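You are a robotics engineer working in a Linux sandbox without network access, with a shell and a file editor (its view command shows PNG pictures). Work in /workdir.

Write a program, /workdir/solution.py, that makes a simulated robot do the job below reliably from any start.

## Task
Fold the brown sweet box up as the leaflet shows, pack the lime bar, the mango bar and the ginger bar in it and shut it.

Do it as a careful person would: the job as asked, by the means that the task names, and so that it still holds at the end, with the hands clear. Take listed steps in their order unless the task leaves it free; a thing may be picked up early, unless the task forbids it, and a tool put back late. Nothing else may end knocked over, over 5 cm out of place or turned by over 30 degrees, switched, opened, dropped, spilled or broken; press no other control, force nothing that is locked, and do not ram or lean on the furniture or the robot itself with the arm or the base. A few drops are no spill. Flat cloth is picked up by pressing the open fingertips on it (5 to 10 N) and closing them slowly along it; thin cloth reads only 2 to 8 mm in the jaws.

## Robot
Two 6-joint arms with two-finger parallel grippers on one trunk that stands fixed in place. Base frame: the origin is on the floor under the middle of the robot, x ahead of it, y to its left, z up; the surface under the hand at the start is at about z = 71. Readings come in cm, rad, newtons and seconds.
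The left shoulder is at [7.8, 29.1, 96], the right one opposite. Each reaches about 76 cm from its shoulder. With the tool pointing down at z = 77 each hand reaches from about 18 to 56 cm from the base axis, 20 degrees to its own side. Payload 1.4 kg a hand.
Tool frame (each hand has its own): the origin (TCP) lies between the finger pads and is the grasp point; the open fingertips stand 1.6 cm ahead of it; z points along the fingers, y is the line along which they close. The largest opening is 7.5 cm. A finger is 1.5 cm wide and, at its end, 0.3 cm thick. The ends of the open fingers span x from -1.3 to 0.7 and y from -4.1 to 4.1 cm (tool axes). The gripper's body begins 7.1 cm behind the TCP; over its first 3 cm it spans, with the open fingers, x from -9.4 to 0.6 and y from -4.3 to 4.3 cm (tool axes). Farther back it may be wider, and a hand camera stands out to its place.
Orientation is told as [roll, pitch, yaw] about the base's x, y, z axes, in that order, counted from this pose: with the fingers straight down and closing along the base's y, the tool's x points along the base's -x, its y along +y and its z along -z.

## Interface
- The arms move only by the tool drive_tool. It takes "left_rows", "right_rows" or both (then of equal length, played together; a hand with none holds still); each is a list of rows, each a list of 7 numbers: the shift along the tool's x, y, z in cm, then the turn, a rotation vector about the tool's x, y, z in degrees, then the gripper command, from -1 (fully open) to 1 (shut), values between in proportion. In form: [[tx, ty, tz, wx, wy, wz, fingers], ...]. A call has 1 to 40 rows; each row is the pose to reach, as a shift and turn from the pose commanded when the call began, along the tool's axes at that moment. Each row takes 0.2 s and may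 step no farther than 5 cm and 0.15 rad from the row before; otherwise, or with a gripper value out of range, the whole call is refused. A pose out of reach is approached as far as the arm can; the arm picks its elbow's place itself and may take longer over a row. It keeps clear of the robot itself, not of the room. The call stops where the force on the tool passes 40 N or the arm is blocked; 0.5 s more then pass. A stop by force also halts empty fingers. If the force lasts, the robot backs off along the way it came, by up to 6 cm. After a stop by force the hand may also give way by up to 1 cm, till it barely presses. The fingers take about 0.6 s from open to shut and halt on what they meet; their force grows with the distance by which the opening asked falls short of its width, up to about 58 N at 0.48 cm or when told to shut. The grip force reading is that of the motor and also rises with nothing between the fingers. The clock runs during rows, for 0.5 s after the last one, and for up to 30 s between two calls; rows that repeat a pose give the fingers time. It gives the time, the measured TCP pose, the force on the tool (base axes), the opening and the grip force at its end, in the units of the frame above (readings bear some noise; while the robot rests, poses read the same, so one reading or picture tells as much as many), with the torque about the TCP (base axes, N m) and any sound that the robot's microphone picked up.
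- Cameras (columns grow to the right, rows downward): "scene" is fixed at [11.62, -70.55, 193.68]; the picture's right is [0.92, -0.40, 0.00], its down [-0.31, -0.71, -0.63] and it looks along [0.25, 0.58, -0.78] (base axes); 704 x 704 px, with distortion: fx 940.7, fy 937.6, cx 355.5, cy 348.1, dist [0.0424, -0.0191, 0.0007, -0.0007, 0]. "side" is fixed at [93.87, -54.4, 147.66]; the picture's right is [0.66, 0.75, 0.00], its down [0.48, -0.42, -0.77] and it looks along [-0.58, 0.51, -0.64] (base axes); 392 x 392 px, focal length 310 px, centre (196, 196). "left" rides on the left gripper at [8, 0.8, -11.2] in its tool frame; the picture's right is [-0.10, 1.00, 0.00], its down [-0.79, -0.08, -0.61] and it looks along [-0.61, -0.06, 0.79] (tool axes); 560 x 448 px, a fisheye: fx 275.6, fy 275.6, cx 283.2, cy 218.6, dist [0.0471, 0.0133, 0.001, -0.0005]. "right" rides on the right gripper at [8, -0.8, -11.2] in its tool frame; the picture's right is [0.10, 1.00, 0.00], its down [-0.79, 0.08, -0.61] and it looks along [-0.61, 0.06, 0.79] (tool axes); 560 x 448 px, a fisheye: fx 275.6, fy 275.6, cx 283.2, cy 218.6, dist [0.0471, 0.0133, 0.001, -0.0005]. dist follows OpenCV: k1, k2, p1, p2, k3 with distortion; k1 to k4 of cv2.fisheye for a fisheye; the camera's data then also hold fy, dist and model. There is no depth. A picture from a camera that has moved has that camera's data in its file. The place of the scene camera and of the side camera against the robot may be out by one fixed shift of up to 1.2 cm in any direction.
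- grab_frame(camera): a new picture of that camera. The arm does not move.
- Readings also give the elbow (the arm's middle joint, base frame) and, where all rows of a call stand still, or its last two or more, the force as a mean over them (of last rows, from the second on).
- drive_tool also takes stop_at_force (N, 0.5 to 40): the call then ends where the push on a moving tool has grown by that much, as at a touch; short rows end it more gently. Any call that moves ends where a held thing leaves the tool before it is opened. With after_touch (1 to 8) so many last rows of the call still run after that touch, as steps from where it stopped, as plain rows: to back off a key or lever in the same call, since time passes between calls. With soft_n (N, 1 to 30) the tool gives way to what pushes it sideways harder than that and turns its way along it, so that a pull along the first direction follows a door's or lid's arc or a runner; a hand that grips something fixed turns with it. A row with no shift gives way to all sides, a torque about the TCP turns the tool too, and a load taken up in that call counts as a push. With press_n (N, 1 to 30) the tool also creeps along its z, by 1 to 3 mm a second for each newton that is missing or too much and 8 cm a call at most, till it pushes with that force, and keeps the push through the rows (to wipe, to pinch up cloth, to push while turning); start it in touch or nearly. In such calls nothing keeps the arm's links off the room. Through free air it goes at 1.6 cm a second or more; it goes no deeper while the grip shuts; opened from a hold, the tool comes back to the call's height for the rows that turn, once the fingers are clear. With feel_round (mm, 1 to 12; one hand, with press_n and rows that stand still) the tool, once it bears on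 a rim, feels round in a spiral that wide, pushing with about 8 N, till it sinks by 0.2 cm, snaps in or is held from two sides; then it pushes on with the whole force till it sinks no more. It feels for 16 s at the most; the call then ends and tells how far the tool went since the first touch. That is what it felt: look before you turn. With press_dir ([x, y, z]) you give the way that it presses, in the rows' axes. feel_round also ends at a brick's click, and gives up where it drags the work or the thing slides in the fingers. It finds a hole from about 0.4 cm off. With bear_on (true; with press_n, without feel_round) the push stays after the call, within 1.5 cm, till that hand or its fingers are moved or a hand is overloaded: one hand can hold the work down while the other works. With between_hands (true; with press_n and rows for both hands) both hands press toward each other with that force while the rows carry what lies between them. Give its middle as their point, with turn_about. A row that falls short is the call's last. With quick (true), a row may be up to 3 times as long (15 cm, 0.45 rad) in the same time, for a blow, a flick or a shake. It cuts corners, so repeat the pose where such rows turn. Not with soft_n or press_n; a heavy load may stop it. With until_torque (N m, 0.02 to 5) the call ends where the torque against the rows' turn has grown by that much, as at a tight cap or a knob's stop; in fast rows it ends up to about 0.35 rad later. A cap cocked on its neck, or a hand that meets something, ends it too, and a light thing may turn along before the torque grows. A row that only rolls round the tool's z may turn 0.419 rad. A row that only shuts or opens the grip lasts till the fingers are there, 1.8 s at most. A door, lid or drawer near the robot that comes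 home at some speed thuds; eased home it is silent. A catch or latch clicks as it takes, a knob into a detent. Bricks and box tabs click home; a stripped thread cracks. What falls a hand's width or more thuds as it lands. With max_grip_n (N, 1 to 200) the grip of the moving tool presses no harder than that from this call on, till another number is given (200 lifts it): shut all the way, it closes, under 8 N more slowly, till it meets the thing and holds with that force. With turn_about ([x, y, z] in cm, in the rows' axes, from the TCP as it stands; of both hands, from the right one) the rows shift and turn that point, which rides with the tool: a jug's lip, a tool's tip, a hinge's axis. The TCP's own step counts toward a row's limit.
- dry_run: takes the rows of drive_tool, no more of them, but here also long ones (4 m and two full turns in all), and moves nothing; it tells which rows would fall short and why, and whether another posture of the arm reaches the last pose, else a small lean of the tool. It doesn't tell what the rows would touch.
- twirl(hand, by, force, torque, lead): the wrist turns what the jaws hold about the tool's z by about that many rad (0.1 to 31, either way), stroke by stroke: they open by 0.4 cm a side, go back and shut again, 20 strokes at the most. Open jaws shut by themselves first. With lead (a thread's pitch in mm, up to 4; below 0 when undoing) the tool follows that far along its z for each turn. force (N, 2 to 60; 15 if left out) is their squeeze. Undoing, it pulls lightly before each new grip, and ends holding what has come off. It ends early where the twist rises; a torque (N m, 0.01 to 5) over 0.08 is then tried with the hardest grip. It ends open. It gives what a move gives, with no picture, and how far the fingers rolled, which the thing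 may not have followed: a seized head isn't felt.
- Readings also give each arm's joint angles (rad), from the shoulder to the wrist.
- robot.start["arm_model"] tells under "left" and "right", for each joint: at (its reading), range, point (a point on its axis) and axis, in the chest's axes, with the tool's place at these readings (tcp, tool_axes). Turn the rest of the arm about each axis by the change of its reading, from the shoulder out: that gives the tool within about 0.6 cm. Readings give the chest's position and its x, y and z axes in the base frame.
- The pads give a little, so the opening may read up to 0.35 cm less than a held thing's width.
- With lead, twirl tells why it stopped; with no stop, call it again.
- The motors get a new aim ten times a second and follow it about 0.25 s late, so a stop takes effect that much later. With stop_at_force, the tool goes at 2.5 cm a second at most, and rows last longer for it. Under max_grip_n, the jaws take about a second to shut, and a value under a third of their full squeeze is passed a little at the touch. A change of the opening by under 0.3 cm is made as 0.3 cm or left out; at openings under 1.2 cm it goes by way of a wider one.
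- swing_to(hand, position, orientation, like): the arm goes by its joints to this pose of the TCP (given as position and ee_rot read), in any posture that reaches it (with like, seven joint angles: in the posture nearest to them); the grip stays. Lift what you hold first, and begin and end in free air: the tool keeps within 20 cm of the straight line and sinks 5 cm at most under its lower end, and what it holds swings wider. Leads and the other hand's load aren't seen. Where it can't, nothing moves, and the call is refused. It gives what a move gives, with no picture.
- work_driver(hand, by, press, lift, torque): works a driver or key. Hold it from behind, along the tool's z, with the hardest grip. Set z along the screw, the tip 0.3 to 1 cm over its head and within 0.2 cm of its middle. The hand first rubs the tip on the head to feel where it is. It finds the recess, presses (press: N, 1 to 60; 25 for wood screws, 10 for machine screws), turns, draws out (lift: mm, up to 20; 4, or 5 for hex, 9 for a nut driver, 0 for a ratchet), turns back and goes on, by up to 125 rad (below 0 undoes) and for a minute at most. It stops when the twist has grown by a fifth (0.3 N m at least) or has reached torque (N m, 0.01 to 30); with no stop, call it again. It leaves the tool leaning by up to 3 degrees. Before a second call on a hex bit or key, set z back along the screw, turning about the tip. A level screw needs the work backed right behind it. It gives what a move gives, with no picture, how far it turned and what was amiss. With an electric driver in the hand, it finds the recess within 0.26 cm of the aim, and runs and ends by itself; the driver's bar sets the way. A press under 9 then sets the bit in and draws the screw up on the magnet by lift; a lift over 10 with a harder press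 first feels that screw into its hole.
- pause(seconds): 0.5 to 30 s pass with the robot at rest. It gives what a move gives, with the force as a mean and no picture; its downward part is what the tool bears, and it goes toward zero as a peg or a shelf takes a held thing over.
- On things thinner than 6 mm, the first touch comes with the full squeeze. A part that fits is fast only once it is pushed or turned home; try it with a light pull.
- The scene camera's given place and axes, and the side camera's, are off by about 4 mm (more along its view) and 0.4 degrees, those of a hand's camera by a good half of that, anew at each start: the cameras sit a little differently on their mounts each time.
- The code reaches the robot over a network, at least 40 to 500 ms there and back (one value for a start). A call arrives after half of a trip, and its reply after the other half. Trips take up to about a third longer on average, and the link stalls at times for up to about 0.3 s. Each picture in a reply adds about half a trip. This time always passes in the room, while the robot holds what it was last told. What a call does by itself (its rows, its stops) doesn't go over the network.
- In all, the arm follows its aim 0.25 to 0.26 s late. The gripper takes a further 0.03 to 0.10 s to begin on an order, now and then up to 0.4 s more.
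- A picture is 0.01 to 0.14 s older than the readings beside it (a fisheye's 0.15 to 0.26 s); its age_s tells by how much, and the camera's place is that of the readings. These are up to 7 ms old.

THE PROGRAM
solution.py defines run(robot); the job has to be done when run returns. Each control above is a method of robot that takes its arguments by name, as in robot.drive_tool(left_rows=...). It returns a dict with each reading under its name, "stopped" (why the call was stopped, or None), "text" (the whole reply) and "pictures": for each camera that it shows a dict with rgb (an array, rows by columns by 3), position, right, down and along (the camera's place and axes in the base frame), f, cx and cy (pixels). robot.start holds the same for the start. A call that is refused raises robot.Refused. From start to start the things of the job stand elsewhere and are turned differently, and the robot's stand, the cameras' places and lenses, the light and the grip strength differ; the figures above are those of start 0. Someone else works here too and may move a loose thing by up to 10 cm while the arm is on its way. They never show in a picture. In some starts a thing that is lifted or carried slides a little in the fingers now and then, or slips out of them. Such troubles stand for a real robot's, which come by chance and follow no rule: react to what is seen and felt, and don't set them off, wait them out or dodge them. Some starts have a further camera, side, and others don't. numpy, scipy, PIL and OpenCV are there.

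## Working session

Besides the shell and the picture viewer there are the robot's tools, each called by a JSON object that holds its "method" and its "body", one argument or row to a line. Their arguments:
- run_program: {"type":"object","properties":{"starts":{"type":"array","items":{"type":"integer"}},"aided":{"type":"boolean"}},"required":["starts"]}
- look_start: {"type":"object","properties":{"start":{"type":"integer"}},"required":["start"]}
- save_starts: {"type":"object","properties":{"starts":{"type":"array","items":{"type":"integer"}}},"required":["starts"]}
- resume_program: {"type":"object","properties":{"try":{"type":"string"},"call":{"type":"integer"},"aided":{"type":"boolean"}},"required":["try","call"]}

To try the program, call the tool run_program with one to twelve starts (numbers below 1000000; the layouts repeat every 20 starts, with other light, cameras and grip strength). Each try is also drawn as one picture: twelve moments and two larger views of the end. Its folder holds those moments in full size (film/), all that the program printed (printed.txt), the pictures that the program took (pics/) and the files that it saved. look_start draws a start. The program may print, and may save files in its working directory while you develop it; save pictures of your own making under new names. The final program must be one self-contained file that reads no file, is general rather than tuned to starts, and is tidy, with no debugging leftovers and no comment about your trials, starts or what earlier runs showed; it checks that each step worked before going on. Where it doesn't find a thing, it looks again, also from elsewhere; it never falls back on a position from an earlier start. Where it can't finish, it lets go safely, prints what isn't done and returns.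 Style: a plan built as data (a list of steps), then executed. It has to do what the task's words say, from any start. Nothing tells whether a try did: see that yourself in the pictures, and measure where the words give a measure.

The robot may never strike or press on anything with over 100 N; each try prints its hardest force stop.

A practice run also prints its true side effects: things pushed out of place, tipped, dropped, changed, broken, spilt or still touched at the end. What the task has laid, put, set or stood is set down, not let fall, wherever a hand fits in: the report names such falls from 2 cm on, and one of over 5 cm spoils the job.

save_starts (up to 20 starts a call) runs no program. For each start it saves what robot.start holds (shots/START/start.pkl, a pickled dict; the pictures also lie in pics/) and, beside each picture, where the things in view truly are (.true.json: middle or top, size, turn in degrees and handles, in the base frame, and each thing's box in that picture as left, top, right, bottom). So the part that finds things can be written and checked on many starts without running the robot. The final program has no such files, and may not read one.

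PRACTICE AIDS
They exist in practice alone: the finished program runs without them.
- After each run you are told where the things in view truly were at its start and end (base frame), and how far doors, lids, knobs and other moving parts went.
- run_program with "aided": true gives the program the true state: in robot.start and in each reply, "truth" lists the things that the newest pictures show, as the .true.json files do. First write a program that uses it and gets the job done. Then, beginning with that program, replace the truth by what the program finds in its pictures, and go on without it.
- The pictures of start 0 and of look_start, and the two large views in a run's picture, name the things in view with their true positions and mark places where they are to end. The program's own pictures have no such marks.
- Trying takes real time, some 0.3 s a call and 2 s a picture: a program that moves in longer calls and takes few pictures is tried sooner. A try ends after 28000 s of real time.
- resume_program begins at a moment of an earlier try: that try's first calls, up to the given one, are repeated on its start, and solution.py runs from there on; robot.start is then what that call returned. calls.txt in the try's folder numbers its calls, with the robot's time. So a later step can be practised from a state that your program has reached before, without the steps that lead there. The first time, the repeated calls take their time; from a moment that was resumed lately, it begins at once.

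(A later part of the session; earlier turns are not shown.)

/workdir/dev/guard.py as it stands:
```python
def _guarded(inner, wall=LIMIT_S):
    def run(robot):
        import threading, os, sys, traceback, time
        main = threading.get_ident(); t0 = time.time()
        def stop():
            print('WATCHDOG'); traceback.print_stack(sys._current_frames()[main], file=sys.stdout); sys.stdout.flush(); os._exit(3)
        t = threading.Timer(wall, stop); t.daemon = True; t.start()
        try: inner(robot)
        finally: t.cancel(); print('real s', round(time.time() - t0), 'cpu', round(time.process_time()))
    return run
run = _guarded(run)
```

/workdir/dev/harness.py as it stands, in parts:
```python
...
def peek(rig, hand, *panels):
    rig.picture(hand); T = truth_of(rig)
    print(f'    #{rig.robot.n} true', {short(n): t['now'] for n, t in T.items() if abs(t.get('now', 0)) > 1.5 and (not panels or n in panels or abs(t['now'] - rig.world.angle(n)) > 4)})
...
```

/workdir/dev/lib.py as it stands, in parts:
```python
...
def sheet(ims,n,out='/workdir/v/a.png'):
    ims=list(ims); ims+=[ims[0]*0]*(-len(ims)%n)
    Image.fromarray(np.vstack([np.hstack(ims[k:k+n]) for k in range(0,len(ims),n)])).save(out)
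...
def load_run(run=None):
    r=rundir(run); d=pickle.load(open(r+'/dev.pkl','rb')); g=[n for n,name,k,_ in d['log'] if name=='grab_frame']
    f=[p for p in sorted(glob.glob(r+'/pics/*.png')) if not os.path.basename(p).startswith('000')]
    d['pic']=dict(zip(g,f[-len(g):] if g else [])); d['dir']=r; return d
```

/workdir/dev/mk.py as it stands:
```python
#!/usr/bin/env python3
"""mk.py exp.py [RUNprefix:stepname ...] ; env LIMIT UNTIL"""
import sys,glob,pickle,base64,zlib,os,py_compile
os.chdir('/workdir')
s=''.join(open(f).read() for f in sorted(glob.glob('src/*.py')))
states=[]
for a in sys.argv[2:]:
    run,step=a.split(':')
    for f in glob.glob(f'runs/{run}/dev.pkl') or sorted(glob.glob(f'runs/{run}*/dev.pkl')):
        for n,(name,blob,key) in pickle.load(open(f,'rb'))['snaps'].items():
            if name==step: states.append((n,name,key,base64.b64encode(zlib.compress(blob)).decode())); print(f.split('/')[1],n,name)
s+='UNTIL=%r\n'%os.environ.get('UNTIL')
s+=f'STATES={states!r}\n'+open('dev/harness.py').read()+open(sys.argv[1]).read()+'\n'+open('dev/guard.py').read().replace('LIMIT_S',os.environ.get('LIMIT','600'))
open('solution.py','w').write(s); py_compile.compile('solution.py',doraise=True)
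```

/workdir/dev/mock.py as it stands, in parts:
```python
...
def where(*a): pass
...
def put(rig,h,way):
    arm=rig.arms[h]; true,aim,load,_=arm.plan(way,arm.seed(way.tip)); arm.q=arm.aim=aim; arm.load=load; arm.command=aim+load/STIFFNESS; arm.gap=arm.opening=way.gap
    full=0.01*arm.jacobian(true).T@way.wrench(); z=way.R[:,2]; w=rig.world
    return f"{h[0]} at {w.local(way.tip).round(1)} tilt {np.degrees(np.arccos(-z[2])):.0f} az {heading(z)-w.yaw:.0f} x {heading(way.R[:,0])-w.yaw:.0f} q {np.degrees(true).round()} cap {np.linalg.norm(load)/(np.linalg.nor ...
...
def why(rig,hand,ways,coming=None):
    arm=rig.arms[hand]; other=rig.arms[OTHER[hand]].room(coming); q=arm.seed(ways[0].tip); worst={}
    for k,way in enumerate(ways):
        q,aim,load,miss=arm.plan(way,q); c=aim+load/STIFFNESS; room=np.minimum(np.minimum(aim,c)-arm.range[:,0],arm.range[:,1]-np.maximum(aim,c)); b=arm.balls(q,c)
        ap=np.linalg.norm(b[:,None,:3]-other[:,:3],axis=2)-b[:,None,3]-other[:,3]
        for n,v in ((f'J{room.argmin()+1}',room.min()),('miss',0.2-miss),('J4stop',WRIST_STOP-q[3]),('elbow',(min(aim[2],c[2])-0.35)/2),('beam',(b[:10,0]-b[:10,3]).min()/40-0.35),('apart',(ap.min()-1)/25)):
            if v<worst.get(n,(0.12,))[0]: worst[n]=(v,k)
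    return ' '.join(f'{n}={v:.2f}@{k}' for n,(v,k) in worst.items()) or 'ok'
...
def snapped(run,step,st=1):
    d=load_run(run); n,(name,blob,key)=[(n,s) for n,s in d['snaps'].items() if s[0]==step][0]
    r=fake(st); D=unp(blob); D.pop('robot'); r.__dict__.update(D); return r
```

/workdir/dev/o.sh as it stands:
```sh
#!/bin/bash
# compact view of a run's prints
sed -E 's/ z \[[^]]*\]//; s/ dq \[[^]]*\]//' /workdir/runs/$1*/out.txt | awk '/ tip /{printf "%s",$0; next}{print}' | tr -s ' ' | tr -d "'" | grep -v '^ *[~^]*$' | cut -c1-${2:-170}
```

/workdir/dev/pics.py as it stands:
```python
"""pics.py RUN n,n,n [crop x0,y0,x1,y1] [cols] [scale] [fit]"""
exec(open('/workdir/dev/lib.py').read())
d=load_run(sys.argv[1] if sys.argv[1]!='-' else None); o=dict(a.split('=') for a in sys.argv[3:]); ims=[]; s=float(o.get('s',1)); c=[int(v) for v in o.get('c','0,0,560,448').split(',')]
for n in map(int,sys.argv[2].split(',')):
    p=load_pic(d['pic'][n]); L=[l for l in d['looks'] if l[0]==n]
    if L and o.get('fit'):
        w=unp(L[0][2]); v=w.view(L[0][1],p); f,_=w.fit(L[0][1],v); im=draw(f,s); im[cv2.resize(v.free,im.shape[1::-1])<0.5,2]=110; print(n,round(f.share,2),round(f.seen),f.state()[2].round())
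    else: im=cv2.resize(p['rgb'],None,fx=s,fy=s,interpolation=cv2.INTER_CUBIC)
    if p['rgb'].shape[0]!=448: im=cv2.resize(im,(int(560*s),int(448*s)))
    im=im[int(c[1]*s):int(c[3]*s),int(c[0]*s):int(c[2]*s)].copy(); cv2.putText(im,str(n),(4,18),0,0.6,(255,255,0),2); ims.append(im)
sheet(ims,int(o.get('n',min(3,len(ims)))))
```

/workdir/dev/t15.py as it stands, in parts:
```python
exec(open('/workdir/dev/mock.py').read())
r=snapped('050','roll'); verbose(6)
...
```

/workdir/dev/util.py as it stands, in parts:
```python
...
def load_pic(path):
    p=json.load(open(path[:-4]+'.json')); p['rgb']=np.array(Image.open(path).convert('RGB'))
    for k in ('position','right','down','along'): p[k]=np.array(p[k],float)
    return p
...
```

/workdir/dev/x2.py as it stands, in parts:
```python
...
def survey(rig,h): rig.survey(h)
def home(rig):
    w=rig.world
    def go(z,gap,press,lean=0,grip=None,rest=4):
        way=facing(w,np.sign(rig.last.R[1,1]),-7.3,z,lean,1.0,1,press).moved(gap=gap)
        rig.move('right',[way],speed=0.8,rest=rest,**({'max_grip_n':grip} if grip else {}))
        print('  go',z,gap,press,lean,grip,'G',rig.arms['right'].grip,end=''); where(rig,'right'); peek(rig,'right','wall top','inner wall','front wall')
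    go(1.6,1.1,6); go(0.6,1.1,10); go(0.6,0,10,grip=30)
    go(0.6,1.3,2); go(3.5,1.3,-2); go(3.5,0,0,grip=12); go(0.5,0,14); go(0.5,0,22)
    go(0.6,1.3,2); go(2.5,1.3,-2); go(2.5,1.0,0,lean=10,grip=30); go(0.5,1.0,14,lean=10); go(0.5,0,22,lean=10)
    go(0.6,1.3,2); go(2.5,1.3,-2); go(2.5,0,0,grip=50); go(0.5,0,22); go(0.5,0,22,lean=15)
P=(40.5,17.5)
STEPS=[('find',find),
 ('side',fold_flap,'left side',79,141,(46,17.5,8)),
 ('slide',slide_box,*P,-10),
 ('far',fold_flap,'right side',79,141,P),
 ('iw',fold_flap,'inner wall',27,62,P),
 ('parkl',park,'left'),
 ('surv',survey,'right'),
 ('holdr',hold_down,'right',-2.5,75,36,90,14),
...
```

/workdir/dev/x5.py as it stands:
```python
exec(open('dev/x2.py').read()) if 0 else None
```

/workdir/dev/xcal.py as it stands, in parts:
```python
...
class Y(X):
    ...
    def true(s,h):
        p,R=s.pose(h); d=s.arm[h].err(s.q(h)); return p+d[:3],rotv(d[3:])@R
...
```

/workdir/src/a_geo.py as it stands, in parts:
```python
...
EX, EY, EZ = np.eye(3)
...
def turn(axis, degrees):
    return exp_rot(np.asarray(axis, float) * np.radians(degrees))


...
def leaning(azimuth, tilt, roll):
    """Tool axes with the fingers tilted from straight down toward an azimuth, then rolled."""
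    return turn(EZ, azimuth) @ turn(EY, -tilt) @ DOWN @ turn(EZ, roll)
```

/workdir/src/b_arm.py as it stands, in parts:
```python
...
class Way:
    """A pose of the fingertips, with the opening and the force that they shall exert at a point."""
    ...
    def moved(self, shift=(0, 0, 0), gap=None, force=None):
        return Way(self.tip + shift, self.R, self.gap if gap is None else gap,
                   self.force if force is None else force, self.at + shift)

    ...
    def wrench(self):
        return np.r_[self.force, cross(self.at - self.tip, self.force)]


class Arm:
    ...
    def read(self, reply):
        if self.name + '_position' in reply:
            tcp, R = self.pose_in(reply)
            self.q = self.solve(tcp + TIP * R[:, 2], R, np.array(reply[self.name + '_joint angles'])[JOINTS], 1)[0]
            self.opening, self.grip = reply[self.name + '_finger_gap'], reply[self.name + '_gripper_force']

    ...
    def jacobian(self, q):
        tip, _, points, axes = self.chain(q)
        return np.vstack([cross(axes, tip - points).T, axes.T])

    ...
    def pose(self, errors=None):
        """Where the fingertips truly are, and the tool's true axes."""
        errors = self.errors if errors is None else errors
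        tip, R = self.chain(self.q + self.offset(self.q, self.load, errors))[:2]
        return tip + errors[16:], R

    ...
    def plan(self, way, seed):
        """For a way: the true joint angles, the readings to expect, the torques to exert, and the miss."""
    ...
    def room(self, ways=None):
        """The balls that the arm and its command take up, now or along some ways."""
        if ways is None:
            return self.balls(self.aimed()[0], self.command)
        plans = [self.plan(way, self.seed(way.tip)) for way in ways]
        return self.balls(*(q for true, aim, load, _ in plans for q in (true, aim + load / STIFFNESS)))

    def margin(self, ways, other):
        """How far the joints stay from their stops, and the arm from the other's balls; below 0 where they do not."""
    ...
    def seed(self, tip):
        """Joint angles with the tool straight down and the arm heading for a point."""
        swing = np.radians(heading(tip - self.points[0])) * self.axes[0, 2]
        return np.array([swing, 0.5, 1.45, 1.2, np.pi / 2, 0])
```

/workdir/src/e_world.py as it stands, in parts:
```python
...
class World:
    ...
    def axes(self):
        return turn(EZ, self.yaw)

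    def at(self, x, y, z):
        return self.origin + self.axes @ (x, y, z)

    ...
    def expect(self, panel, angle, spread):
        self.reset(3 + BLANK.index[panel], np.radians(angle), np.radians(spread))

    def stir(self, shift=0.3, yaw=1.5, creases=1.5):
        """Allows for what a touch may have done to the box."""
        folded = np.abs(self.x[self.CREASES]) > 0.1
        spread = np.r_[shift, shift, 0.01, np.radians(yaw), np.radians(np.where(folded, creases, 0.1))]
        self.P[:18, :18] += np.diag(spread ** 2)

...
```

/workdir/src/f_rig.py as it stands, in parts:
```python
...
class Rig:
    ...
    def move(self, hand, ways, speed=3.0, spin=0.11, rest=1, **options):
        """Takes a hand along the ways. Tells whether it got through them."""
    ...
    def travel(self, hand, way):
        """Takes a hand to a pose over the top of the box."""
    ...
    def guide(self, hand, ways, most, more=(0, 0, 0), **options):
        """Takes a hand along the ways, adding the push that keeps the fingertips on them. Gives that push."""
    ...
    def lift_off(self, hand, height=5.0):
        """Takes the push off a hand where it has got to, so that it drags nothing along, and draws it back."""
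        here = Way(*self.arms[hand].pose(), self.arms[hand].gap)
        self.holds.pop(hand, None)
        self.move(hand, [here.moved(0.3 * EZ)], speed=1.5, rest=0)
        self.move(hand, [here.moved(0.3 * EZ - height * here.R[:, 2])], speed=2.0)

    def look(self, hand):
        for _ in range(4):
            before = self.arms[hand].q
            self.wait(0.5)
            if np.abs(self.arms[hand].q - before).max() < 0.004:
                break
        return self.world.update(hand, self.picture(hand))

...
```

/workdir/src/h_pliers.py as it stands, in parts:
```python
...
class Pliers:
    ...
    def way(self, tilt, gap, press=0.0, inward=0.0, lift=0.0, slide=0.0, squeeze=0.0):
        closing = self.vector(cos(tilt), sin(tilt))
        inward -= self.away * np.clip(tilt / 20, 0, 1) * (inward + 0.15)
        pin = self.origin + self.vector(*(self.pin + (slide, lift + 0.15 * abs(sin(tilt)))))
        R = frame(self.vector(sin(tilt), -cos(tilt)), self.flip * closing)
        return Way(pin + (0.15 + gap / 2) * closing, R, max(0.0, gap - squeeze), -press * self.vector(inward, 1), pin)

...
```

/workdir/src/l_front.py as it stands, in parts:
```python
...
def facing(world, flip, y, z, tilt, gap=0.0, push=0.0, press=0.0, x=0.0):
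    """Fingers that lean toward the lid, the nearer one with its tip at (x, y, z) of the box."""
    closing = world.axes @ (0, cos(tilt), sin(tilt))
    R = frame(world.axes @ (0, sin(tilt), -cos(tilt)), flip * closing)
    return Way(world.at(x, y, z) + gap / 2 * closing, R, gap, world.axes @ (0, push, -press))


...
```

```bash
cd /workdir && cat > dev/t16.py <<'E'
exec(open('/workdir/dev/mock.py').read())
r=snapped('055','home'); w=r.world
for xr in (0,-3,3):
  put(r,'right',facing(w,np.sign(r.last.R[1,1]),-7.3,1.6,0,1.0,0,2,xr))
  other=r.arms['right'].room(); res=[]
  for x in (-6,-4,4,6):
    for az in (-130,-110,-90,-70,-50):
      for tilt in (25,35,45,55):
        for roll in (0,90,180,-90):
            R=leaning(w.yaw+az,tilt,roll); way=Way(w.at(x,-6.7,5.1),R,0); ways=[way.moved(3*EZ),way.moved(force=-20*EZ)]
            m=r.arms['left'].margin(ways,other)
            if m>0: 
                arm=r.arms['left']; true,aim,load,_=arm.plan(ways[1],arm.seed(way.tip)); full=0.01*arm.jacobian(true).T@ways[1].wrench()
                res.append((round(m,2),x,az,tilt,roll,round(np.linalg.norm(load)/np.linalg.norm(full),2)))
  print(xr,len(res),sorted(res)[::-1][:14])
E
python3 dev/t16.py | sed 's/np.float64//g'
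```

```text
0 0 []
-3 0 []
3 0 []
```

```bash
cd /workdir && cat > dev/t16.py <<'E'
exec(open('/workdir/dev/mock.py').read())
r=snapped('055','home'); w=r.world
from collections import Counter
for xr,side,lean in ((0,0,0),(3,0,0),(-3,0,0),(0,25,0),(-3,25,0),(3,-15,0),(0,0,10),(-4,35,0)):
  way=facing(w,np.sign(r.last.R[1,1]),-7.3,1.6,lean,1.0,0,2,xr); way.R=turn(w.axes[:,1],-side)@way.R
  print(put(r,'right',way), why(r,'right',[way]))
  other=r.arms['right'].room(); res=[]
  for x in (-7,-4,4,7):
    for az in (-130,-110,-90,-70,-50):
      for tilt in (35,45,55,65):
        for roll in (0,90,180,-90):
            R=leaning(w.yaw+az,tilt,roll); way=Way(w.at(x,-6.7,5.1),R,0); ways=[way.moved(3*EZ),way.moved(force=-15*EZ)]
            m=r.arms['left'].margin(ways,other)
            res.append((round(float(m),2),x,az,tilt,roll,ways))
  for m in sorted(res,key=lambda a:-a[0])[:3]: print('    ',m[:5],why(r,'left',m[5]))
E
python3 dev/t16.py
```

```text
r at [-0.  -6.8  1.6] tilt 0 az 11 x 180 q [42. 67. 51. 62. 90. 53.] cap 1.00 ok
     (0.01, -7, -110, 65, 180) apart=0.01@0
     (-0.01, -7, -90, 65, 180) apart=-0.01@1
     (-0.02, -4, -90, 65, 180) apart=-0.02@0
r at [ 3.  -6.8  1.6] tilt 0 az 11 x 180 q [40. 75. 35. 70. 90. 50.] cap 1.00 ok
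     (0.03, -7, -110, 65, 180) apart=0.03@0
     (0.03, -7, -90, 65, 180) apart=0.03@1
     (0.01, -4, -110, 65, 180) apart=0.01@0
r at [-3.  -6.8  1.6] tilt 0 az 11 x 180 q [45. 61. 62. 57. 90. 56.] cap 1.00 apart=0.07@0
     (-0.02, -7, -90, 65, 180) apart=-0.02@0
     (-0.06, -7, -110, 65, 180) apart=-0.06@0
     (-0.06, -7, -90, 55, 180) apart=-0.06@1
r at [-0.  -6.8  1.6] tilt 25 az 0 x 180 q [ 51.  51.  81.  34. 112.  59.] cap 1.00 apart=0.07@0
     (0.03, 7, -90, 65, -90) apart=0.03@0
     (0.01, 7, -90, 55, -90) apart=0.01@0
     (-0.01, 7, -70, 65, -90) apart=-0.01@0
r at [-3.  -6.8  1.6] tilt 25 az 0 x 180 q [ 54.  49.  86.  34. 112.  62.] cap 1.00 apart=0.11@0
     (0.13, 7, -90, 65, -90) ok
     (0.05, 7, -90, 55, -90) apart=0.05@0
     (0.05, 7, -90, 65, 180) apart=0.05@1
r at [ 3.  -6.8  1.6] tilt 15 az 180 x 180 q [36. 96. -4. 97. 79. 46.] cap 1.00 J3=-0.11@0 miss=-2.80@0 J4stop=-0.25@0 elbow=-0.21@0
     (0.12, -7, -110, 65, 180) ok
     (0.12, -7, -90, 65, 180) ok
     (0.1, -4, -90, 65, 180) apart=0.10@0
r at [ 0.  -6.8  1.7] tilt 10 az 90 x 180 q [40. 57. 71. 44. 84. 51.] cap 1.00 ok
     (0.06, -7, -110, 65, 180) apart=0.06@0
     (0.06, -7, -90, 65, 180) apart=0.06@0
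     (0.03, -7, -110, 55, 180) apart=0.03@1
r at [-4.  -6.8  1.6] tilt 35 az 0 x 180 q [ 59.  47.  93.  26. 122.  65.] cap 1.00 ok
     (0.16, 7, -90, 65, 180) ok
     (0.16, 7, -90, 65, -90) ok
     (0.14, 4, -90, 65, -90) ok
```

```bash
cd /workdir && python3 dev/pics.py 055 597,589 s=2.2 c=130,0,420,300 n=2; python3 - <<'E'
import json,glob
t=json.load(open(glob.glob('/workdir/shots/1/pics/*left*.true.json')[0]))
for a in (t if isinstance(t,list) else t['things']): print({k:v for k,v in a.items() if k!='box'})
E
```

```text
{'name': 'brown sweet box', 'centre': [48.5, 18.4, 73.1], 'size': [16.3, 14.3, 0.3], 'yaw': -6.0, 'tilt': 0, 'foot_top_z': [73.0, 73.3]}
{'name': 'lime bar', 'centre': [40.9, -11.4, 74.7], 'size': [9.6, 3.6, 1.7], 'yaw': -91.0, 'tilt': 0, 'foot_top_z': [73.9, 75.6]}
{'name': 'brown sweet box inside', 'top': [48.5, 18.5, 73.3], 'size': [13.6, 10.6], 'yaw': -6.0}
{'name': 'mango bar', 'centre': [48.9, -11.4, 74.7], 'size': [9.6, 3.6, 1.7], 'yaw': -91.0, 'tilt': 0, 'foot_top_z': [73.9, 75.6]}
{'name': 'ginger bar', 'centre': [56.9, -11.5, 74.7], 'size': [9.6, 3.6, 1.7], 'yaw': -91.0, 'tilt': 0, 'foot_top_z': [73.9, 75.6]}
{'name': 'brown sweet box left side', 'centre': [38.0, 19.6, 73.1], 'moves': 'turns', 'axis': [0.11, 0.99, 0.0], 'pivot': [40.4, 19.3, 73.1], 'now': -0.0, 'shut_open': [90.0, 0.0]}
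{'name': 'brown sweet box left front ear', 'centre': [36.9, 9.9, 73.1], 'handles': [[37.6, 7.5, 73.1]], 'moves': 'turns', 'axis': [-0.99, 0.11, 0.0], 'pivot': [37.2, 12.8, 73.1], 'now': -0.0, 'shut_open': [90.0, 0.0]}
{'name': 'brown sweet box left back ear', 'centre': [39.1, 29.0, 73.1], 'handles': [[40.3, 30.9, 73.1]], 'moves': 'turns', 'axis': [0.99, -0.11, 0.0], 'pivot': [38.7, 26.4, 73.1], 'now': 0.0, 'shut_open': [90.0, 0.0]}
{'name': 'sweets board', 'centre': [48.9, -11.4, 73.4], 'size': [15.0, 26.0, 0.9], 'yaw': -91.0, 'tilt': 0, 'foot_top_z': [73.0, 73.9]}
{'name': 'brown sweet box front wall', 'centre': [47.4, 8.9, 73.1], 'moves': 'turns', 'axis': [-0.99, 0.11, 0.0], 'pivot': [47.7, 11.3, 73.1], 'now': -0.0, 'shut_open': [90.0, 0.0]}
{'name': 'brown sweet box wall top', 'centre': [47.1, 6.2, 73.1], 'moves': 'turns', 'axis': [-0.99, 0.11, 0.0], 'pivot': [47.1, 6.6, 73.1], 'now': -0.0, 'shut_open': [90.0, 0.0]}
{'name': 'brown sweet box back wall', 'centre': [49.5, 27.8, 73.1], 'moves': 'turns', 'axis': [0.99, -0.11, 0.0], 'pivot': [49.3, 25.5, 73.1], 'now': -0.0, 'shut_open': [90.0, 0.0]}
{'name': 'brown sweet box inner wall', 'centre': [46.8, 3.6, 73.1], 'handles': [[46.6, 2.1, 73.1]], 'moves': 'turns', 'axis': [-0.99, 0.11, 0.0], 'pivot': [47.1, 5.9, 73.1], 'now': 0.0, 'shut_open': [90.0, 0.0]}
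{'name': 'brown sweet box left lid wing', 'centre': [41.2, 38.2, 73.1], 'handles': [[40.0, 39.4, 73.1]], 'moves': 'turns', 'axis': [0.11, 0.99, 0.0], 'pivot': [42.9, 37.7, 73.1], 'now': 0.0, 'shut_open': [90.0, 0.0]}
{'name': 'brown sweet box right side', 'centre': [58.9, 17.2, 73.1], 'moves': 'turns', 'axis': [-0.11, -0.99, 0.0], 'pivot': [56.6, 17.5, 73.1], 'now': -0.0, 'shut_open': [90.0, 0.0]}
{'name': 'brown sweet box lid', 'centre': [50.6, 36.8, 73.1], 'moves': 'turns', 'axis': [0.99, -0.11, 0.0], 'pivot': [49.8, 30.2, 73.1], 'now': 0.0, 'shut_open': [90.0, 0.0]}
```

View /workdir/v/a.png

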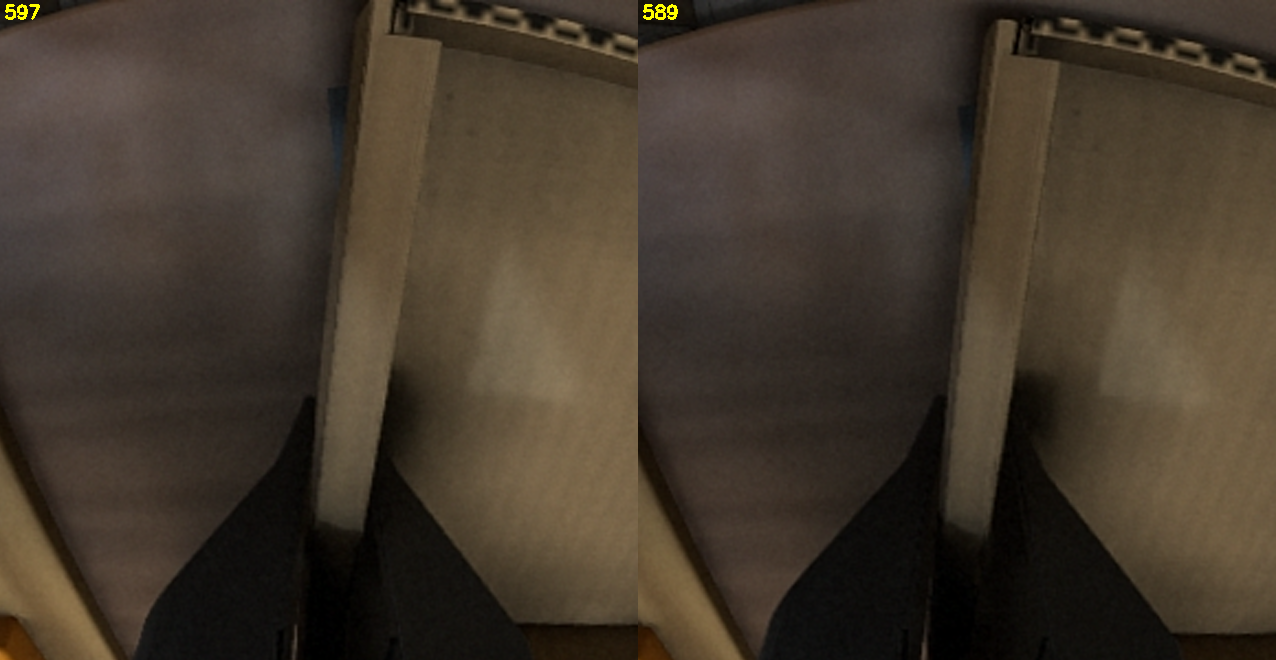

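```bash
cd /workdir && python3 - <<'E'
s=open('dev/x2.py').read()
i=s.index('def home'); j=s.index('P=(40.5')
s=s[:i]+'''def home(rig):
    w=rig.world
    def pinch(x,side,gap,z=1.8):
        way=facing(w,np.sign(rig.last.R[1,1]),-7.3,z,0,1.1,1,0,x).moved(gap=gap); way.R=turn(w.axes[:,1],-side)@way.R; return way
    rig.move('right',[pinch(0,0,1.5)],rest=3,max_grip_n=8)
    rig.guide('right',[pinch(-1.5,15,1.5),pinch(-3,32,1.5)],3,speed=0.8,spin=0.06)
    rig.move('right',[pinch(-3,32,1.0)],rest=4); where(rig,'right')
    rig.lift_off('left',6)
    way=Way(w.at(5.5,-6.8,5.3),leaning(w.yaw-90,60,-90),0)
    rig.travel('left',way.moved(3*EZ+3*w.axes[:,1])); rig.look('left')
    way=Way(w.at(5.5,-6.9,5.4),leaning(w.yaw-90,60,-90),0)
    rig.move('left',[way.moved(2*EZ),way],speed=0.8)
    for f in (3,6,10,15,20):
        rig.move('left',[way.moved(-0.3*EZ,force=-f*EZ)],speed=0.8,rest=3); print(f,end=''); where(rig,'left'); peek(rig,'left','wall top','inner wall','front wall')
    rig.move('right',[pinch(-3,32,0)],rest=6,max_grip_n=25); peek(rig,'left','wall top','inner wall','front wall')
    rig.move('right',[pinch(-3,32,3)],rest=4); peek(rig,'left','wall top','inner wall','front wall')
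    rig.lift_off('left',5); peek(rig,'left','wall top','inner wall','front wall')
'''+s[j:]
open('dev/x2.py','w').write(s)
E
dev/mk.py dev/x2.py 055:home
```

```text
055_start1 580 home
```

{"method": "resume_program", "body": {
  "try": "055_start1",
  "call": 580,
  "aided": true
}}

```text
start 1: the program ran to its end; ended at 1009 s after 36 calls; force stops 0; side effects: sweets front is still touched; sweets inner is still touched; picture: runs/056_start1/film.png
truly, at the start (base frame, cm): brown sweet box middle [48.5, 18.4, 73.1], turned -6.0 degrees; lime bar middle [40.9, -11.4, 74.7], turned -91.0 degrees; brown sweet box inside top [48.5, 18.5, 73.3], turned -6.0 degrees; mango bar middle [48.9, -11.4, 74.7], turned -91.0 degrees; ginger bar middle [56.9, -11.5, 74.7], turned -91.0 degrees; brown sweet box left side middle [38.0, 19.6, 73.1], turned to -0.0 degrees (shut 90.0, open 0.0); brown sweet box left front ear middle [36.9, 9.9, 73.1], turned to -0.0 degrees (shut 90.0, open 0.0); brown sweet box left back ear middle [39.1, 29.0, 73.1], turned to 0.0 degrees (shut 90.0, open 0.0); sweets board middle [48.9, -11.4, 73.4], turned -91.0 degrees; brown sweet box front wall middle [47.4, 8.9, 73.1], turned to -0.0 degrees (shut 90.0, open 0.0); brown sweet box wall top middle [47.1, 6.2, 73.1], turned to -0.0 degrees (shut 90.0, open 0.0); brown sweet box back wall middle [49.5, 27.8, 73.1], turned to -0.0 degrees (shut 90.0, open 0.0); brown sweet box inner wall middle [46.8, 3.6, 73.1], turned to 0.0 degrees (shut 90.0, open 0.0); brown sweet box left lid wing middle [41.2, 38.2, 73.1], turned to 0.0 degrees (shut 90.0, open 0.0); brown sweet box right side middle [58.9, 17.2, 73.1], turned to -0.0 degrees (shut 90.0, open 0.0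); brown sweet box lid middle [50.6, 36.8, 73.1], turned to 0.0 degrees (shut 90.0, open 0.0)
truly, at the end (base frame, cm): brown sweet box middle [41.2, 15.8, 73.2], turned 7.0 degrees; lime bar middle [40.9, -11.4, 74.7], turned -91.0 degrees; brown sweet box inside top [41.2, 15.9, 73.3], turned 7.0 degrees; mango bar middle [48.9, -11.4, 74.7], turned -91.0 degrees; ginger bar middle [56.9, -11.5, 74.7], turned -91.0 degrees; brown sweet box left front ear middle [36.7, 8.3, 75.6], turned to 89.5 degrees (shut 90.0, open 0.0); brown sweet box front wall middle [42.0, 8.6, 75.5], turned to 89.2 degrees (shut 90.0, open 0.0); brown sweet box inner wall middle [41.9, 9.9, 76.1], turned to 110.9 degrees (shut 90.0, open 0.0); brown sweet box wall top middle [42.0, 8.8, 78.1], turned to 49.5 degrees (shut 90.0, open 0.0); brown sweet box left side middle [33.0, 14.8, 75.5], turned to 87.1 degrees (shut 90.0, open 0.0); brown sweet box right side middle [49.4, 16.7, 75.5], turned to 87.1 degrees (shut 90.0, open 0.0); brown sweet box left back ear middle [34.8, 22.2, 75.6], turned to 83.8 degrees (shut 90.0, open 0.0); brown sweet box right back ear middle [46.0, 23.6, 75.6], turned to 80.6 degrees (shut 90.0, open 0.0); brown sweet box back wall middle [40.1, 25.2, 73.2], turned to -0.0 degrees (shut 90.0, open 0.0); sweets board middle [48.9, -11.4, 73.4], turned -91.0 degrees; brown sweet box lid middle [39.1, 34.2, 73.1], turned to 0.0 degrees (shut 90.0, open 0.0)
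truly, parts that move: brown sweet box left side turns from 90 (shut) to 0 (open) degrees: -0 at the start, -0 to 88.1 on the way, 87.1 at the end; brown sweet box left front ear turns from 90 (shut) to 0 (open) degrees: -0 at the start, -0 to 96.3 on the way, 89.5 at the end; brown sweet box left back ear turns from 90 (shut) to 0 (open) degrees: 0 at the start, 0 to 83.9 on the way, 83.8 at the end; brown sweet box front wall turns from 90 (shut) to 0 (open) degrees: -0 at the start, -0 to 91.3 on the way, 89.2 at the end; brown sweet box wall top turns from 90 (shut) to 0 (open) degrees: -0 at the start, -0 to 61 on the way, 49.5 at the end; brown sweet box back wall turns from 90 (shut) to 0 (open) degrees: -0 at the start, -2.5 to 0.3 on the way, -0 at the end; brown sweet box inner wall turns from 90 (shut) to 0 (open) degrees: 0 at the start, 0 to 126.1 on the way, 110.9 at the end; brown sweet box left lid wing turns from 90 (shut) to 0 (open) degrees: 0 at the start, 0 to 0 on the way, 0 at the end
real s 115 cpu 3
```

```bash
cd /workdir && dev/o.sh 056 200
```

```text
resumed home 580 mismatch 0.03
== home @581 t=953.7
 force [-2.91 0.28 -0.1 ] miss [-0.69 -0.34 -0.29] #587 true {iw: 122.0, fw: 90.4, wt: 47.1, rs: 87.5, ls: 87.5}
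 force [-2.89 0.18 0.01] miss [-0.86 -0.44 -0.49] #589 true {iw: 121.7, fw: 90.4, wt: 48.0, rs: 87.6, ls: 87.6}
 r tip [-2.06 -6.56 2.28] gap 1.09 #596 l NOT SEEN WIDE 0.15/35 box 40.3 11.3 -11 err(-1.1 -0.7 -0.2 2 t0) ls 79/88 lfe 87/90 lbe 83/84 rs 70/88 rfe 90/90 rbe 80/81 fw 49/90 wt 0/55 iw 63/121
3 l tip [ 5.44 -6.79 5.37] gap 0.02 #599 true {iw: 120.7, fw: 90.5, wt: 55.2, rs: 87.8, ls: 87.8}
6 l tip [ 5.34 -6.85 5.26] gap 0.0 #601 true {iw: 120.5, fw: 90.5, wt: 55.5, rs: 87.8, ls: 87.8}
10 l tip [ 5.28 -6.82 5.17] gap 0.0 #603 true {iw: 120.0, fw: 90.5, wt: 56.4, rs: 87.8, ls: 87.8}
 #604 stopped in row 7 (right hand): the held thing left the tool; the commanded pose is now the measured one
 #605 right hand out of reach, approached as far as the arm can=row 24 (row 24: the arm would meet the other arm; short by 0.7 cm and 0.017 rad)
15 l tip [ 9.36 -2.64 3.78] gap 0.0 #606 true {iw: 119.1, fw: 89.9, wt: 48.3, ls: 87.8, rs: 87.3}
20 l tip [ 9.3 -2.57 3.18] gap 0.0 #608 true {iw: 117.2, fw: 89.8, wt: 51.0, ls: 87.9, rs: 87.4}
 #610 true {iw: 119.9, fw: 90.5, wt: 59.5, ls: 88.1, rs: 87.9}
 #612 true {fw: 90.5, iw: 118.5, wt: 61.0, ls: 88.1, rs: 88.0}
 #615 true {fw: 89.2, iw: 110.9, wt: 49.6, ls: 87.1, rs: 87.1}
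== end @616 t=1008.7
```

```bash
cd /workdir && python3 dev/pics.py 056 596,599,603,606,612,615 s=1.3 c=120,60,440,330 n=3
```

```text
(no output)
```

View /workdir/v/a.png

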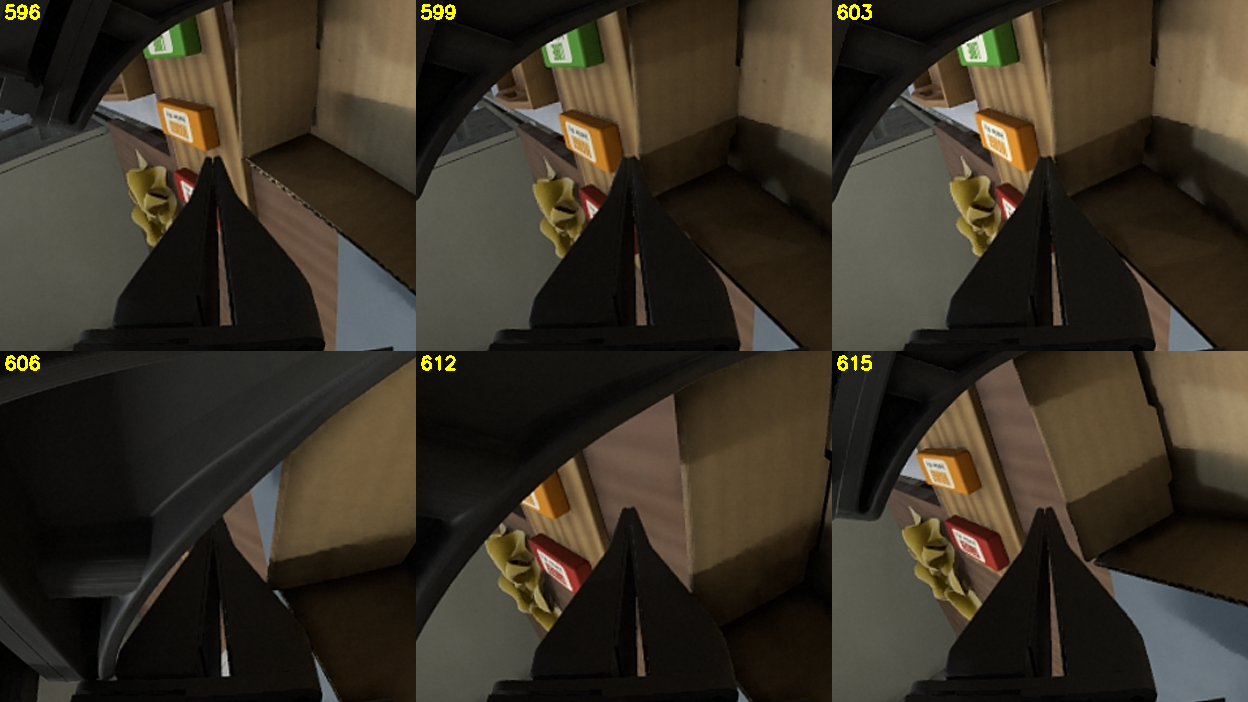

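```bash
cd /workdir && python3 - <<'E'
exec(open('/workdir/dev/lib.py').read())
d=load_run('056'); ims=[]
for n,c in ((596,(300,0,440,200)),(603,(310,0,450,200)),(612,(350,0,490,200)),(615,(330,0,470,200))):
    p=load_pic(d['pic'][n])['rgb'][c[1]:c[3],c[0]:c[2]]
    ims.append(cv2.resize((255*(p/255.)**0.6).astype(np.uint8),None,fx=3,fy=4,interpolation=cv2.INTER_CUBIC)[:, :400])
sheet(ims,4)
E
```

```text
(no output)
```

View /workdir/v/a.png

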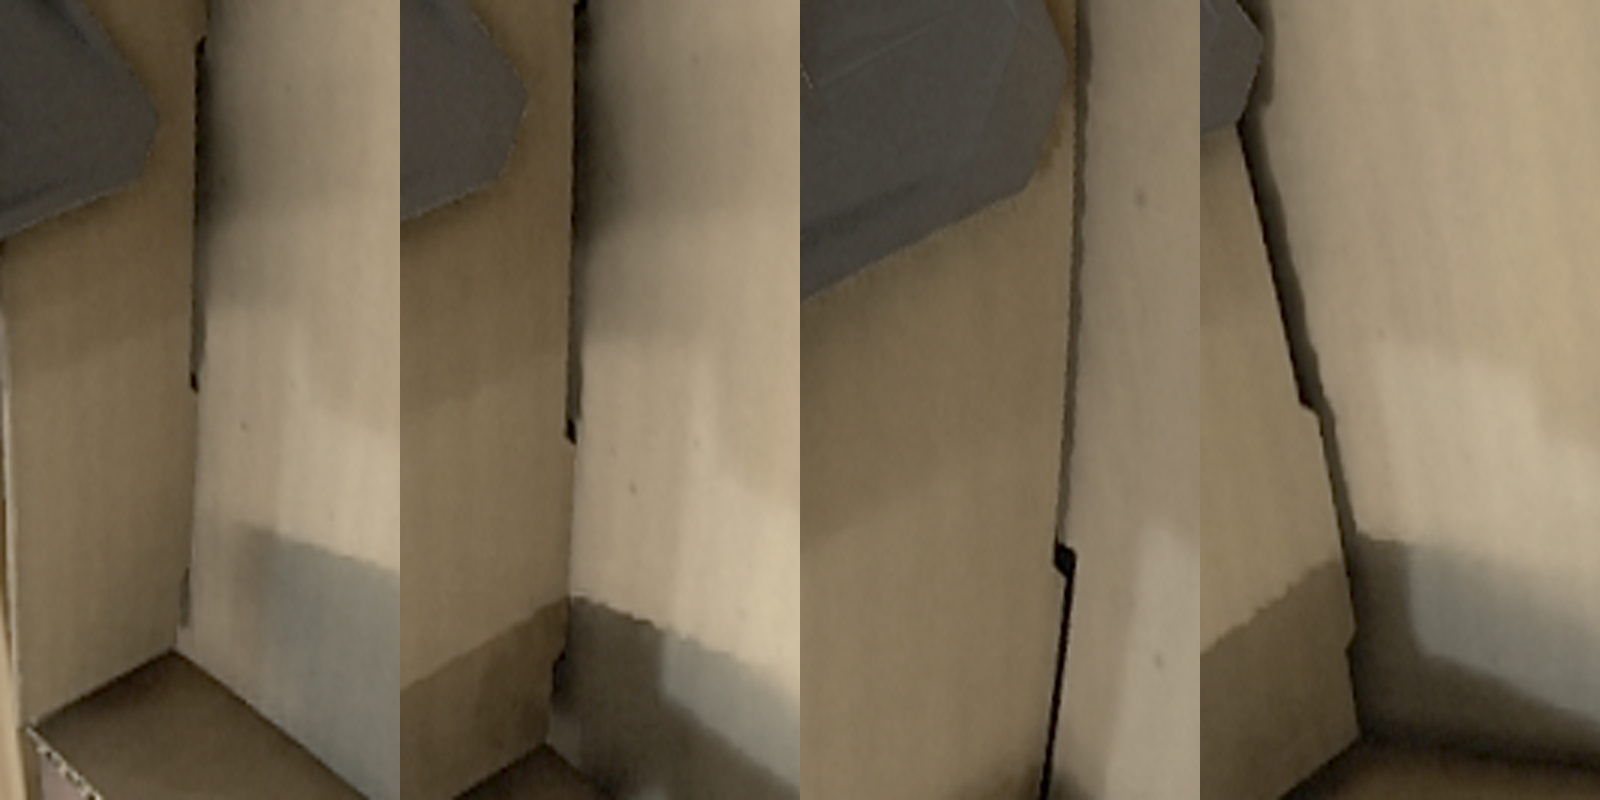

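```bash
cd /workdir && cat > dev/t16.py <<'E'
exec(open('/workdir/dev/mock.py').read())
r=snapped('055','home'); w=r.world
for xr,side,lean in ((-4,40,0),(-4,48,0),(-5,35,0),(4,-10,0)):
  way=facing(w,np.sign(r.last.R[1,1]),-7.3,1.8,lean,1.0,0,0,xr); way.R=turn(w.axes[:,1],-side)@way.R
  print(put(r,'right',way), why(r,'right',[way]))
  other=r.arms['right'].room(); res=[]
  for x in (4,6.5):
    for az in (-130,-110,-90,-70):
      for tilt in (15,25,35,45):
        for roll in (0,45,90,135,180,-135,-90,-45):
            R=leaning(w.yaw+az,tilt,roll); way=Way(w.at(x,-6.6,5.2),R,0); ways=[way.moved(3*EZ),way.moved(force=-18*EZ)]
            m=r.arms['left'].margin(ways,other)
            res.append((round(float(m),2),x,az,tilt,roll,ways))
  for t in (15,25,35,45):
    for m in sorted([a for a in res if a[3]==t],key=lambda a:-a[0])[:1]: print('    ',m[:5],why(r,'left',m[5]))
E
python3 dev/t16.py
```

```text
r at [-4.  -6.8  1.8] tilt 40 az 0 x 180 q [ 61.  46.  96.  23. 128.  66.] cap 0.00 ok
     (0.14, 6.5, -130, 15, 135) ok
     (0.12, 6.5, -90, 25, -45) apart=0.12@1
     (0.15, 6.5, -90, 35, -45) ok
     (0.17, 6.5, -90, 45, -45) ok
r at [-4.  -6.8  1.8] tilt 48 az 0 x 180 q [ 64.  47.  99.  17. 136.  67.] cap 0.00 beam=0.11@0
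     (0.19, 6.5, -130, 15, 135) ok
     (0.19, 6.5, -90, 25, -45) ok
     (0.21, 6.5, -110, 35, 180) ok
     (0.23, 6.5, -90, 45, -45) ok
r at [-5.  -6.8  1.8] tilt 35 az 0 x 180 q [ 60.  46.  94.  27. 123.  67.] cap 0.00 beam=0.11@0
     (0.11, 6.5, -130, 15, 135) apart=0.11@1
     (0.11, 6.5, -110, 25, 180) apart=0.11@1
     (0.13, 6.5, -110, 35, 180) ok
     (0.15, 6.5, -90, 45, -45) ok
r at [ 4.  -6.8  1.8] tilt 10 az 180 x 180 q [37. 95. -3. 95. 83. 47.] cap 0.00 J3=-0.10@0 miss=-2.28@0 J4stop=-0.21@0 elbow=-0.21@0
     (-0.14, 6.5, -70, 15, -135) apart=-0.16@1
     (-0.13, 4, -110, 25, 180) apart=-0.18@1
     (-0.11, 4, -110, 35, 180) apart=-0.16@1
     (-0.1, 6.5, -110, 45, 180) J4stop=0.11@0 apart=-0.13@1
```

```bash
cd /workdir && python3 - <<'E'
s=open('dev/x2.py').read()
i=s.index('def home'); j=s.index('P=(40.5')
s=s[:i]+'''def home(rig):
    w=rig.world; P=('wall top','inner wall','front wall')
    def pinch(x,side,gap,z=1.8):
        way=facing(w,np.sign(rig.last.R[1,1]),-7.2,z,0,1.1,0,0,x).moved(gap=gap); way.R=turn(w.axes[:,1],-side)@way.R; return way
    rig.move('right',[pinch(0,0,1.8)],rest=3,max_grip_n=12)
    rig.guide('right',[pinch(-2,20,1.8),pinch(-3.5,40,1.8)],4,speed=0.8,spin=0.06)
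    rig.move('right',[Way(*rig.arms['right'].pose(),0)],rest=7); where(rig,'right')
    rig.lift_off('left',6)
    for p,a,s in (('front wall',90.5,1),('wall top',58,2),('inner wall',121,2),('left side',88,1),('right side',88,1),('left front ear',90,1),('right front ear',90,1)): w.expect(p,a,s)
    w.stir(0.6,2,0.5)
    def top(): return Way(w.at(5.5,-6.55,5.2),leaning(w.yaw-90,25,-45),0)
    rig.travel('left',top().moved(3*EZ+2*w.axes[:,1])); rig.look('left')
    rig.guide('left',[top().moved(1.5*EZ),top().moved(0.5*EZ)],2,speed=0.8); rig.look('left'); way=top()
    for f in (0,4,8,12,16,20,25):
        rig.move('left',[way.moved(-0.2*EZ,force=-f*EZ)],speed=0.8,rest=3); print(f,end=''); where(rig,'left'); peek(rig,'left',*P)
    rig.move('right',[Way(*rig.arms['right'].pose(),1.4)],rest=4); peek(rig,'left',*P)
    rig.move('right',[Way(*rig.arms['right'].pose(),4)],rest=4); peek(rig,'left',*P)
    rig.lift_off('left',5); peek(rig,'left',*P)
'''+s[j:]
open('dev/x2.py','w').write(s)
E
dev/mk.py dev/x2.py 055:home
```

```text
055_start1 580 home
```

{"method": "resume_program", "body": {
  "try": "055_start1",
  "call": 580,
  "aided": true
}}

```text
start 1: the program ran to its end; ended at 1009 s after 49 calls; force stops 0; side effects: sweets front is still touched; sweets inner is still touched; picture: runs/057_start1/film.png
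truly, at the start (base frame, cm): brown sweet box middle [48.5, 18.4, 73.1], turned -6.0 degrees; lime bar middle [40.9, -11.4, 74.7], turned -91.0 degrees; brown sweet box inside top [48.5, 18.5, 73.3], turned -6.0 degrees; mango bar middle [48.9, -11.4, 74.7], turned -91.0 degrees; ginger bar middle [56.9, -11.5, 74.7], turned -91.0 degrees; brown sweet box left side middle [38.0, 19.6, 73.1], turned to -0.0 degrees (shut 90.0, open 0.0); brown sweet box left front ear middle [36.9, 9.9, 73.1], turned to -0.0 degrees (shut 90.0, open 0.0); brown sweet box left back ear middle [39.1, 29.0, 73.1], turned to 0.0 degrees (shut 90.0, open 0.0); sweets board middle [48.9, -11.4, 73.4], turned -91.0 degrees; brown sweet box front wall middle [47.4, 8.9, 73.1], turned to -0.0 degrees (shut 90.0, open 0.0); brown sweet box wall top middle [47.1, 6.2, 73.1], turned to -0.0 degrees (shut 90.0, open 0.0); brown sweet box back wall middle [49.5, 27.8, 73.1], turned to -0.0 degrees (shut 90.0, open 0.0); brown sweet box inner wall middle [46.8, 3.6, 73.1], turned to 0.0 degrees (shut 90.0, open 0.0); brown sweet box left lid wing middle [41.2, 38.2, 73.1], turned to 0.0 degrees (shut 90.0, open 0.0); brown sweet box right side middle [58.9, 17.2, 73.1], turned to -0.0 degrees (shut 90.0, open 0.0); brown sweet box lid middle [50.6, 36.8, 73.1], turned to 0.0 degrees (shut 90.0, open 0.0)
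truly, at the end (base frame, cm): brown sweet box middle [41.5, 10.4, 73.2], turned -10.0 degrees; lime bar middle [40.9, -11.4, 74.7], turned -91.0 degrees; brown sweet box inside top [41.6, 10.5, 73.3], turned -10.0 degrees; mango bar middle [48.9, -11.4, 74.7], turned -91.0 degrees; ginger bar middle [56.9, -11.5, 74.7], turned -91.0 degrees; brown sweet box left front ear middle [35.1, 4.5, 75.6], turned to 89.2 degrees (shut 90.0, open 0.0); brown sweet box inner wall middle [40.6, 5.1, 76.7], turned to 94.0 degrees (shut 90.0, open 0.0); brown sweet box front wall middle [40.3, 3.2, 75.5], turned to 86.4 degrees (shut 90.0, open 0.0); brown sweet box wall top middle [40.3, 3.3, 78.1], turned to 45.2 degrees (shut 90.0, open 0.0); brown sweet box left side middle [33.4, 11.8, 75.5], turned to 87.1 degrees (shut 90.0, open 0.0); brown sweet box right side middle [49.7, 9.0, 75.5], turned to 87.1 degrees (shut 90.0, open 0.0); brown sweet box left back ear middle [37.2, 18.3, 75.6], turned to 83.8 degrees (shut 90.0, open 0.0); brown sweet box right back ear middle [48.3, 16.6, 75.6], turned to 80.6 degrees (shut 90.0, open 0.0); brown sweet box back wall middle [43.2, 19.8, 73.1], turned to -0.0 degrees (shut 90.0, open 0.0); sweets board middle [48.9, -11.4, 73.4], turned -91.0 degrees; brown sweet box lid middle [44.7, 28.6, 73.1], turned to 0.0 degrees (shut 90.0, open 0.0)
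truly, parts that move: brown sweet box left side turns from 90 (shut) to 0 (open) degrees: -0 at the start, -0 to 88.4 on the way, 87.1 at the end; brown sweet box left front ear turns from 90 (shut) to 0 (open) degrees: -0 at the start, -0 to 90 on the way, 89.2 at the end; brown sweet box left back ear turns from 90 (shut) to 0 (open) degrees: 0 at the start, 0 to 83.9 on the way, 83.8 at the end; brown sweet box front wall turns from 90 (shut) to 0 (open) degrees: -0 at the start, -0 to 90.6 on the way, 86.4 at the end; brown sweet box wall top turns from 90 (shut) to 0 (open) degrees: -0 at the start, -0 to 70.4 on the way, 45.2 at the end; brown sweet box back wall turns from 90 (shut) to 0 (open) degrees: -0 at the start, -0.1 to 0.1 on the way, -0 at the end; brown sweet box inner wall turns from 90 (shut) to 0 (open) degrees: 0 at the start, 0 to 123.9 on the way, 94 at the end; brown sweet box left lid wing turns from 90 (shut) to 0 (open) degrees: 0 at the start, 0 to 0 on the way, 0 at the end
real s 143 cpu 1
```

```bash
cd /workdir && dev/o.sh 057 200
```

```text
resumed home 580 mismatch 0.03
== home @581 t=953.7
 force [-1.84 -1.11 -0.87] miss [ 0.08 -0.32 -0.3 ] #587 true {iw: 122.3, fw: 90.0, wt: 40.9, rs: 87.8, ls: 87.8}
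 force [-1.88 -2.22 0.45] miss [ 0.14 -0.16 0.13] #590 true {iw: 123.9, fw: 90.4, wt: 43.0, ls: 88.0, rs: 87.9}
 r tip [-3.6 -6.75 1.74] gap 0.94 #597 l 0.75/72 box 40.3 11.6 -10 err(-1.6 -0.1 -0.2 1 t0) ls 88/88 lfe 90/90 lbe 83/84 rs 87/88 rfe 90/90 rbe 80/81 fw 89/90 wt 56/59 iw 121~2/120
 force [-0.2 0.51 0.41] miss [0.05 0.05 0.12] #600 true {iw: 119.8, fw: 90.5, wt: 59.5, ls: 88.2, rs: 88.2}
 force [-0.01 0.71 1.63] miss [-0.18 -0.05 -0.07] #605 true {iw: 119.8, fw: 90.5, wt: 59.5, rs: 88.2, ls: 88.2}
 #607 l 0.74/43 box 40.3 11.6 -10 err(-1.6 -0.1 -0.2 1 t0) wt 56/60
0 l tip [ 5.47 -6.66 5.22] gap 0.06 #609 true {iw: 119.7, fw: 90.5, wt: 59.6}
4 l tip [ 5.46 -6.68 5.13] gap 0.06 #611 true {iw: 119.6, fw: 90.5, wt: 59.8}
8 l tip [ 5.43 -6.62 5.07] gap 0.06 #613 true {iw: 119.4, fw: 90.5, wt: 60.1}
12 l tip [ 5.37 -6.67 5. ] gap 0.08 #615 true {iw: 119.1, fw: 90.5, wt: 60.3}
16 l tip [ 5.37 -6.69 4.97] gap 0.08 #617 true {iw: 118.8, fw: 90.5, wt: 60.6}
20 l tip [ 5.33 -6.68 4.91] gap 0.11 #619 true {iw: 118.5, fw: 90.5, wt: 61.0}
25 l tip [ 5.3 -6.64 4.72] gap 0.0 #621 true {iw: 115.0, fw: 90.3, wt: 64.8}
 #623 true {fw: 89.9, iw: 106.0, wt: 70.4}
 #625 true {fw: 89.6, iw: 105.9, wt: 70.4}
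 #628 true {iw: 94.0, fw: 86.4, wt: 45.2}
== end @629 t=1009.2
```

```bash
cd /workdir && python3 dev/pics.py 057 597,619,621,625 s=1.4 n=2
```

```text
(no output)
```

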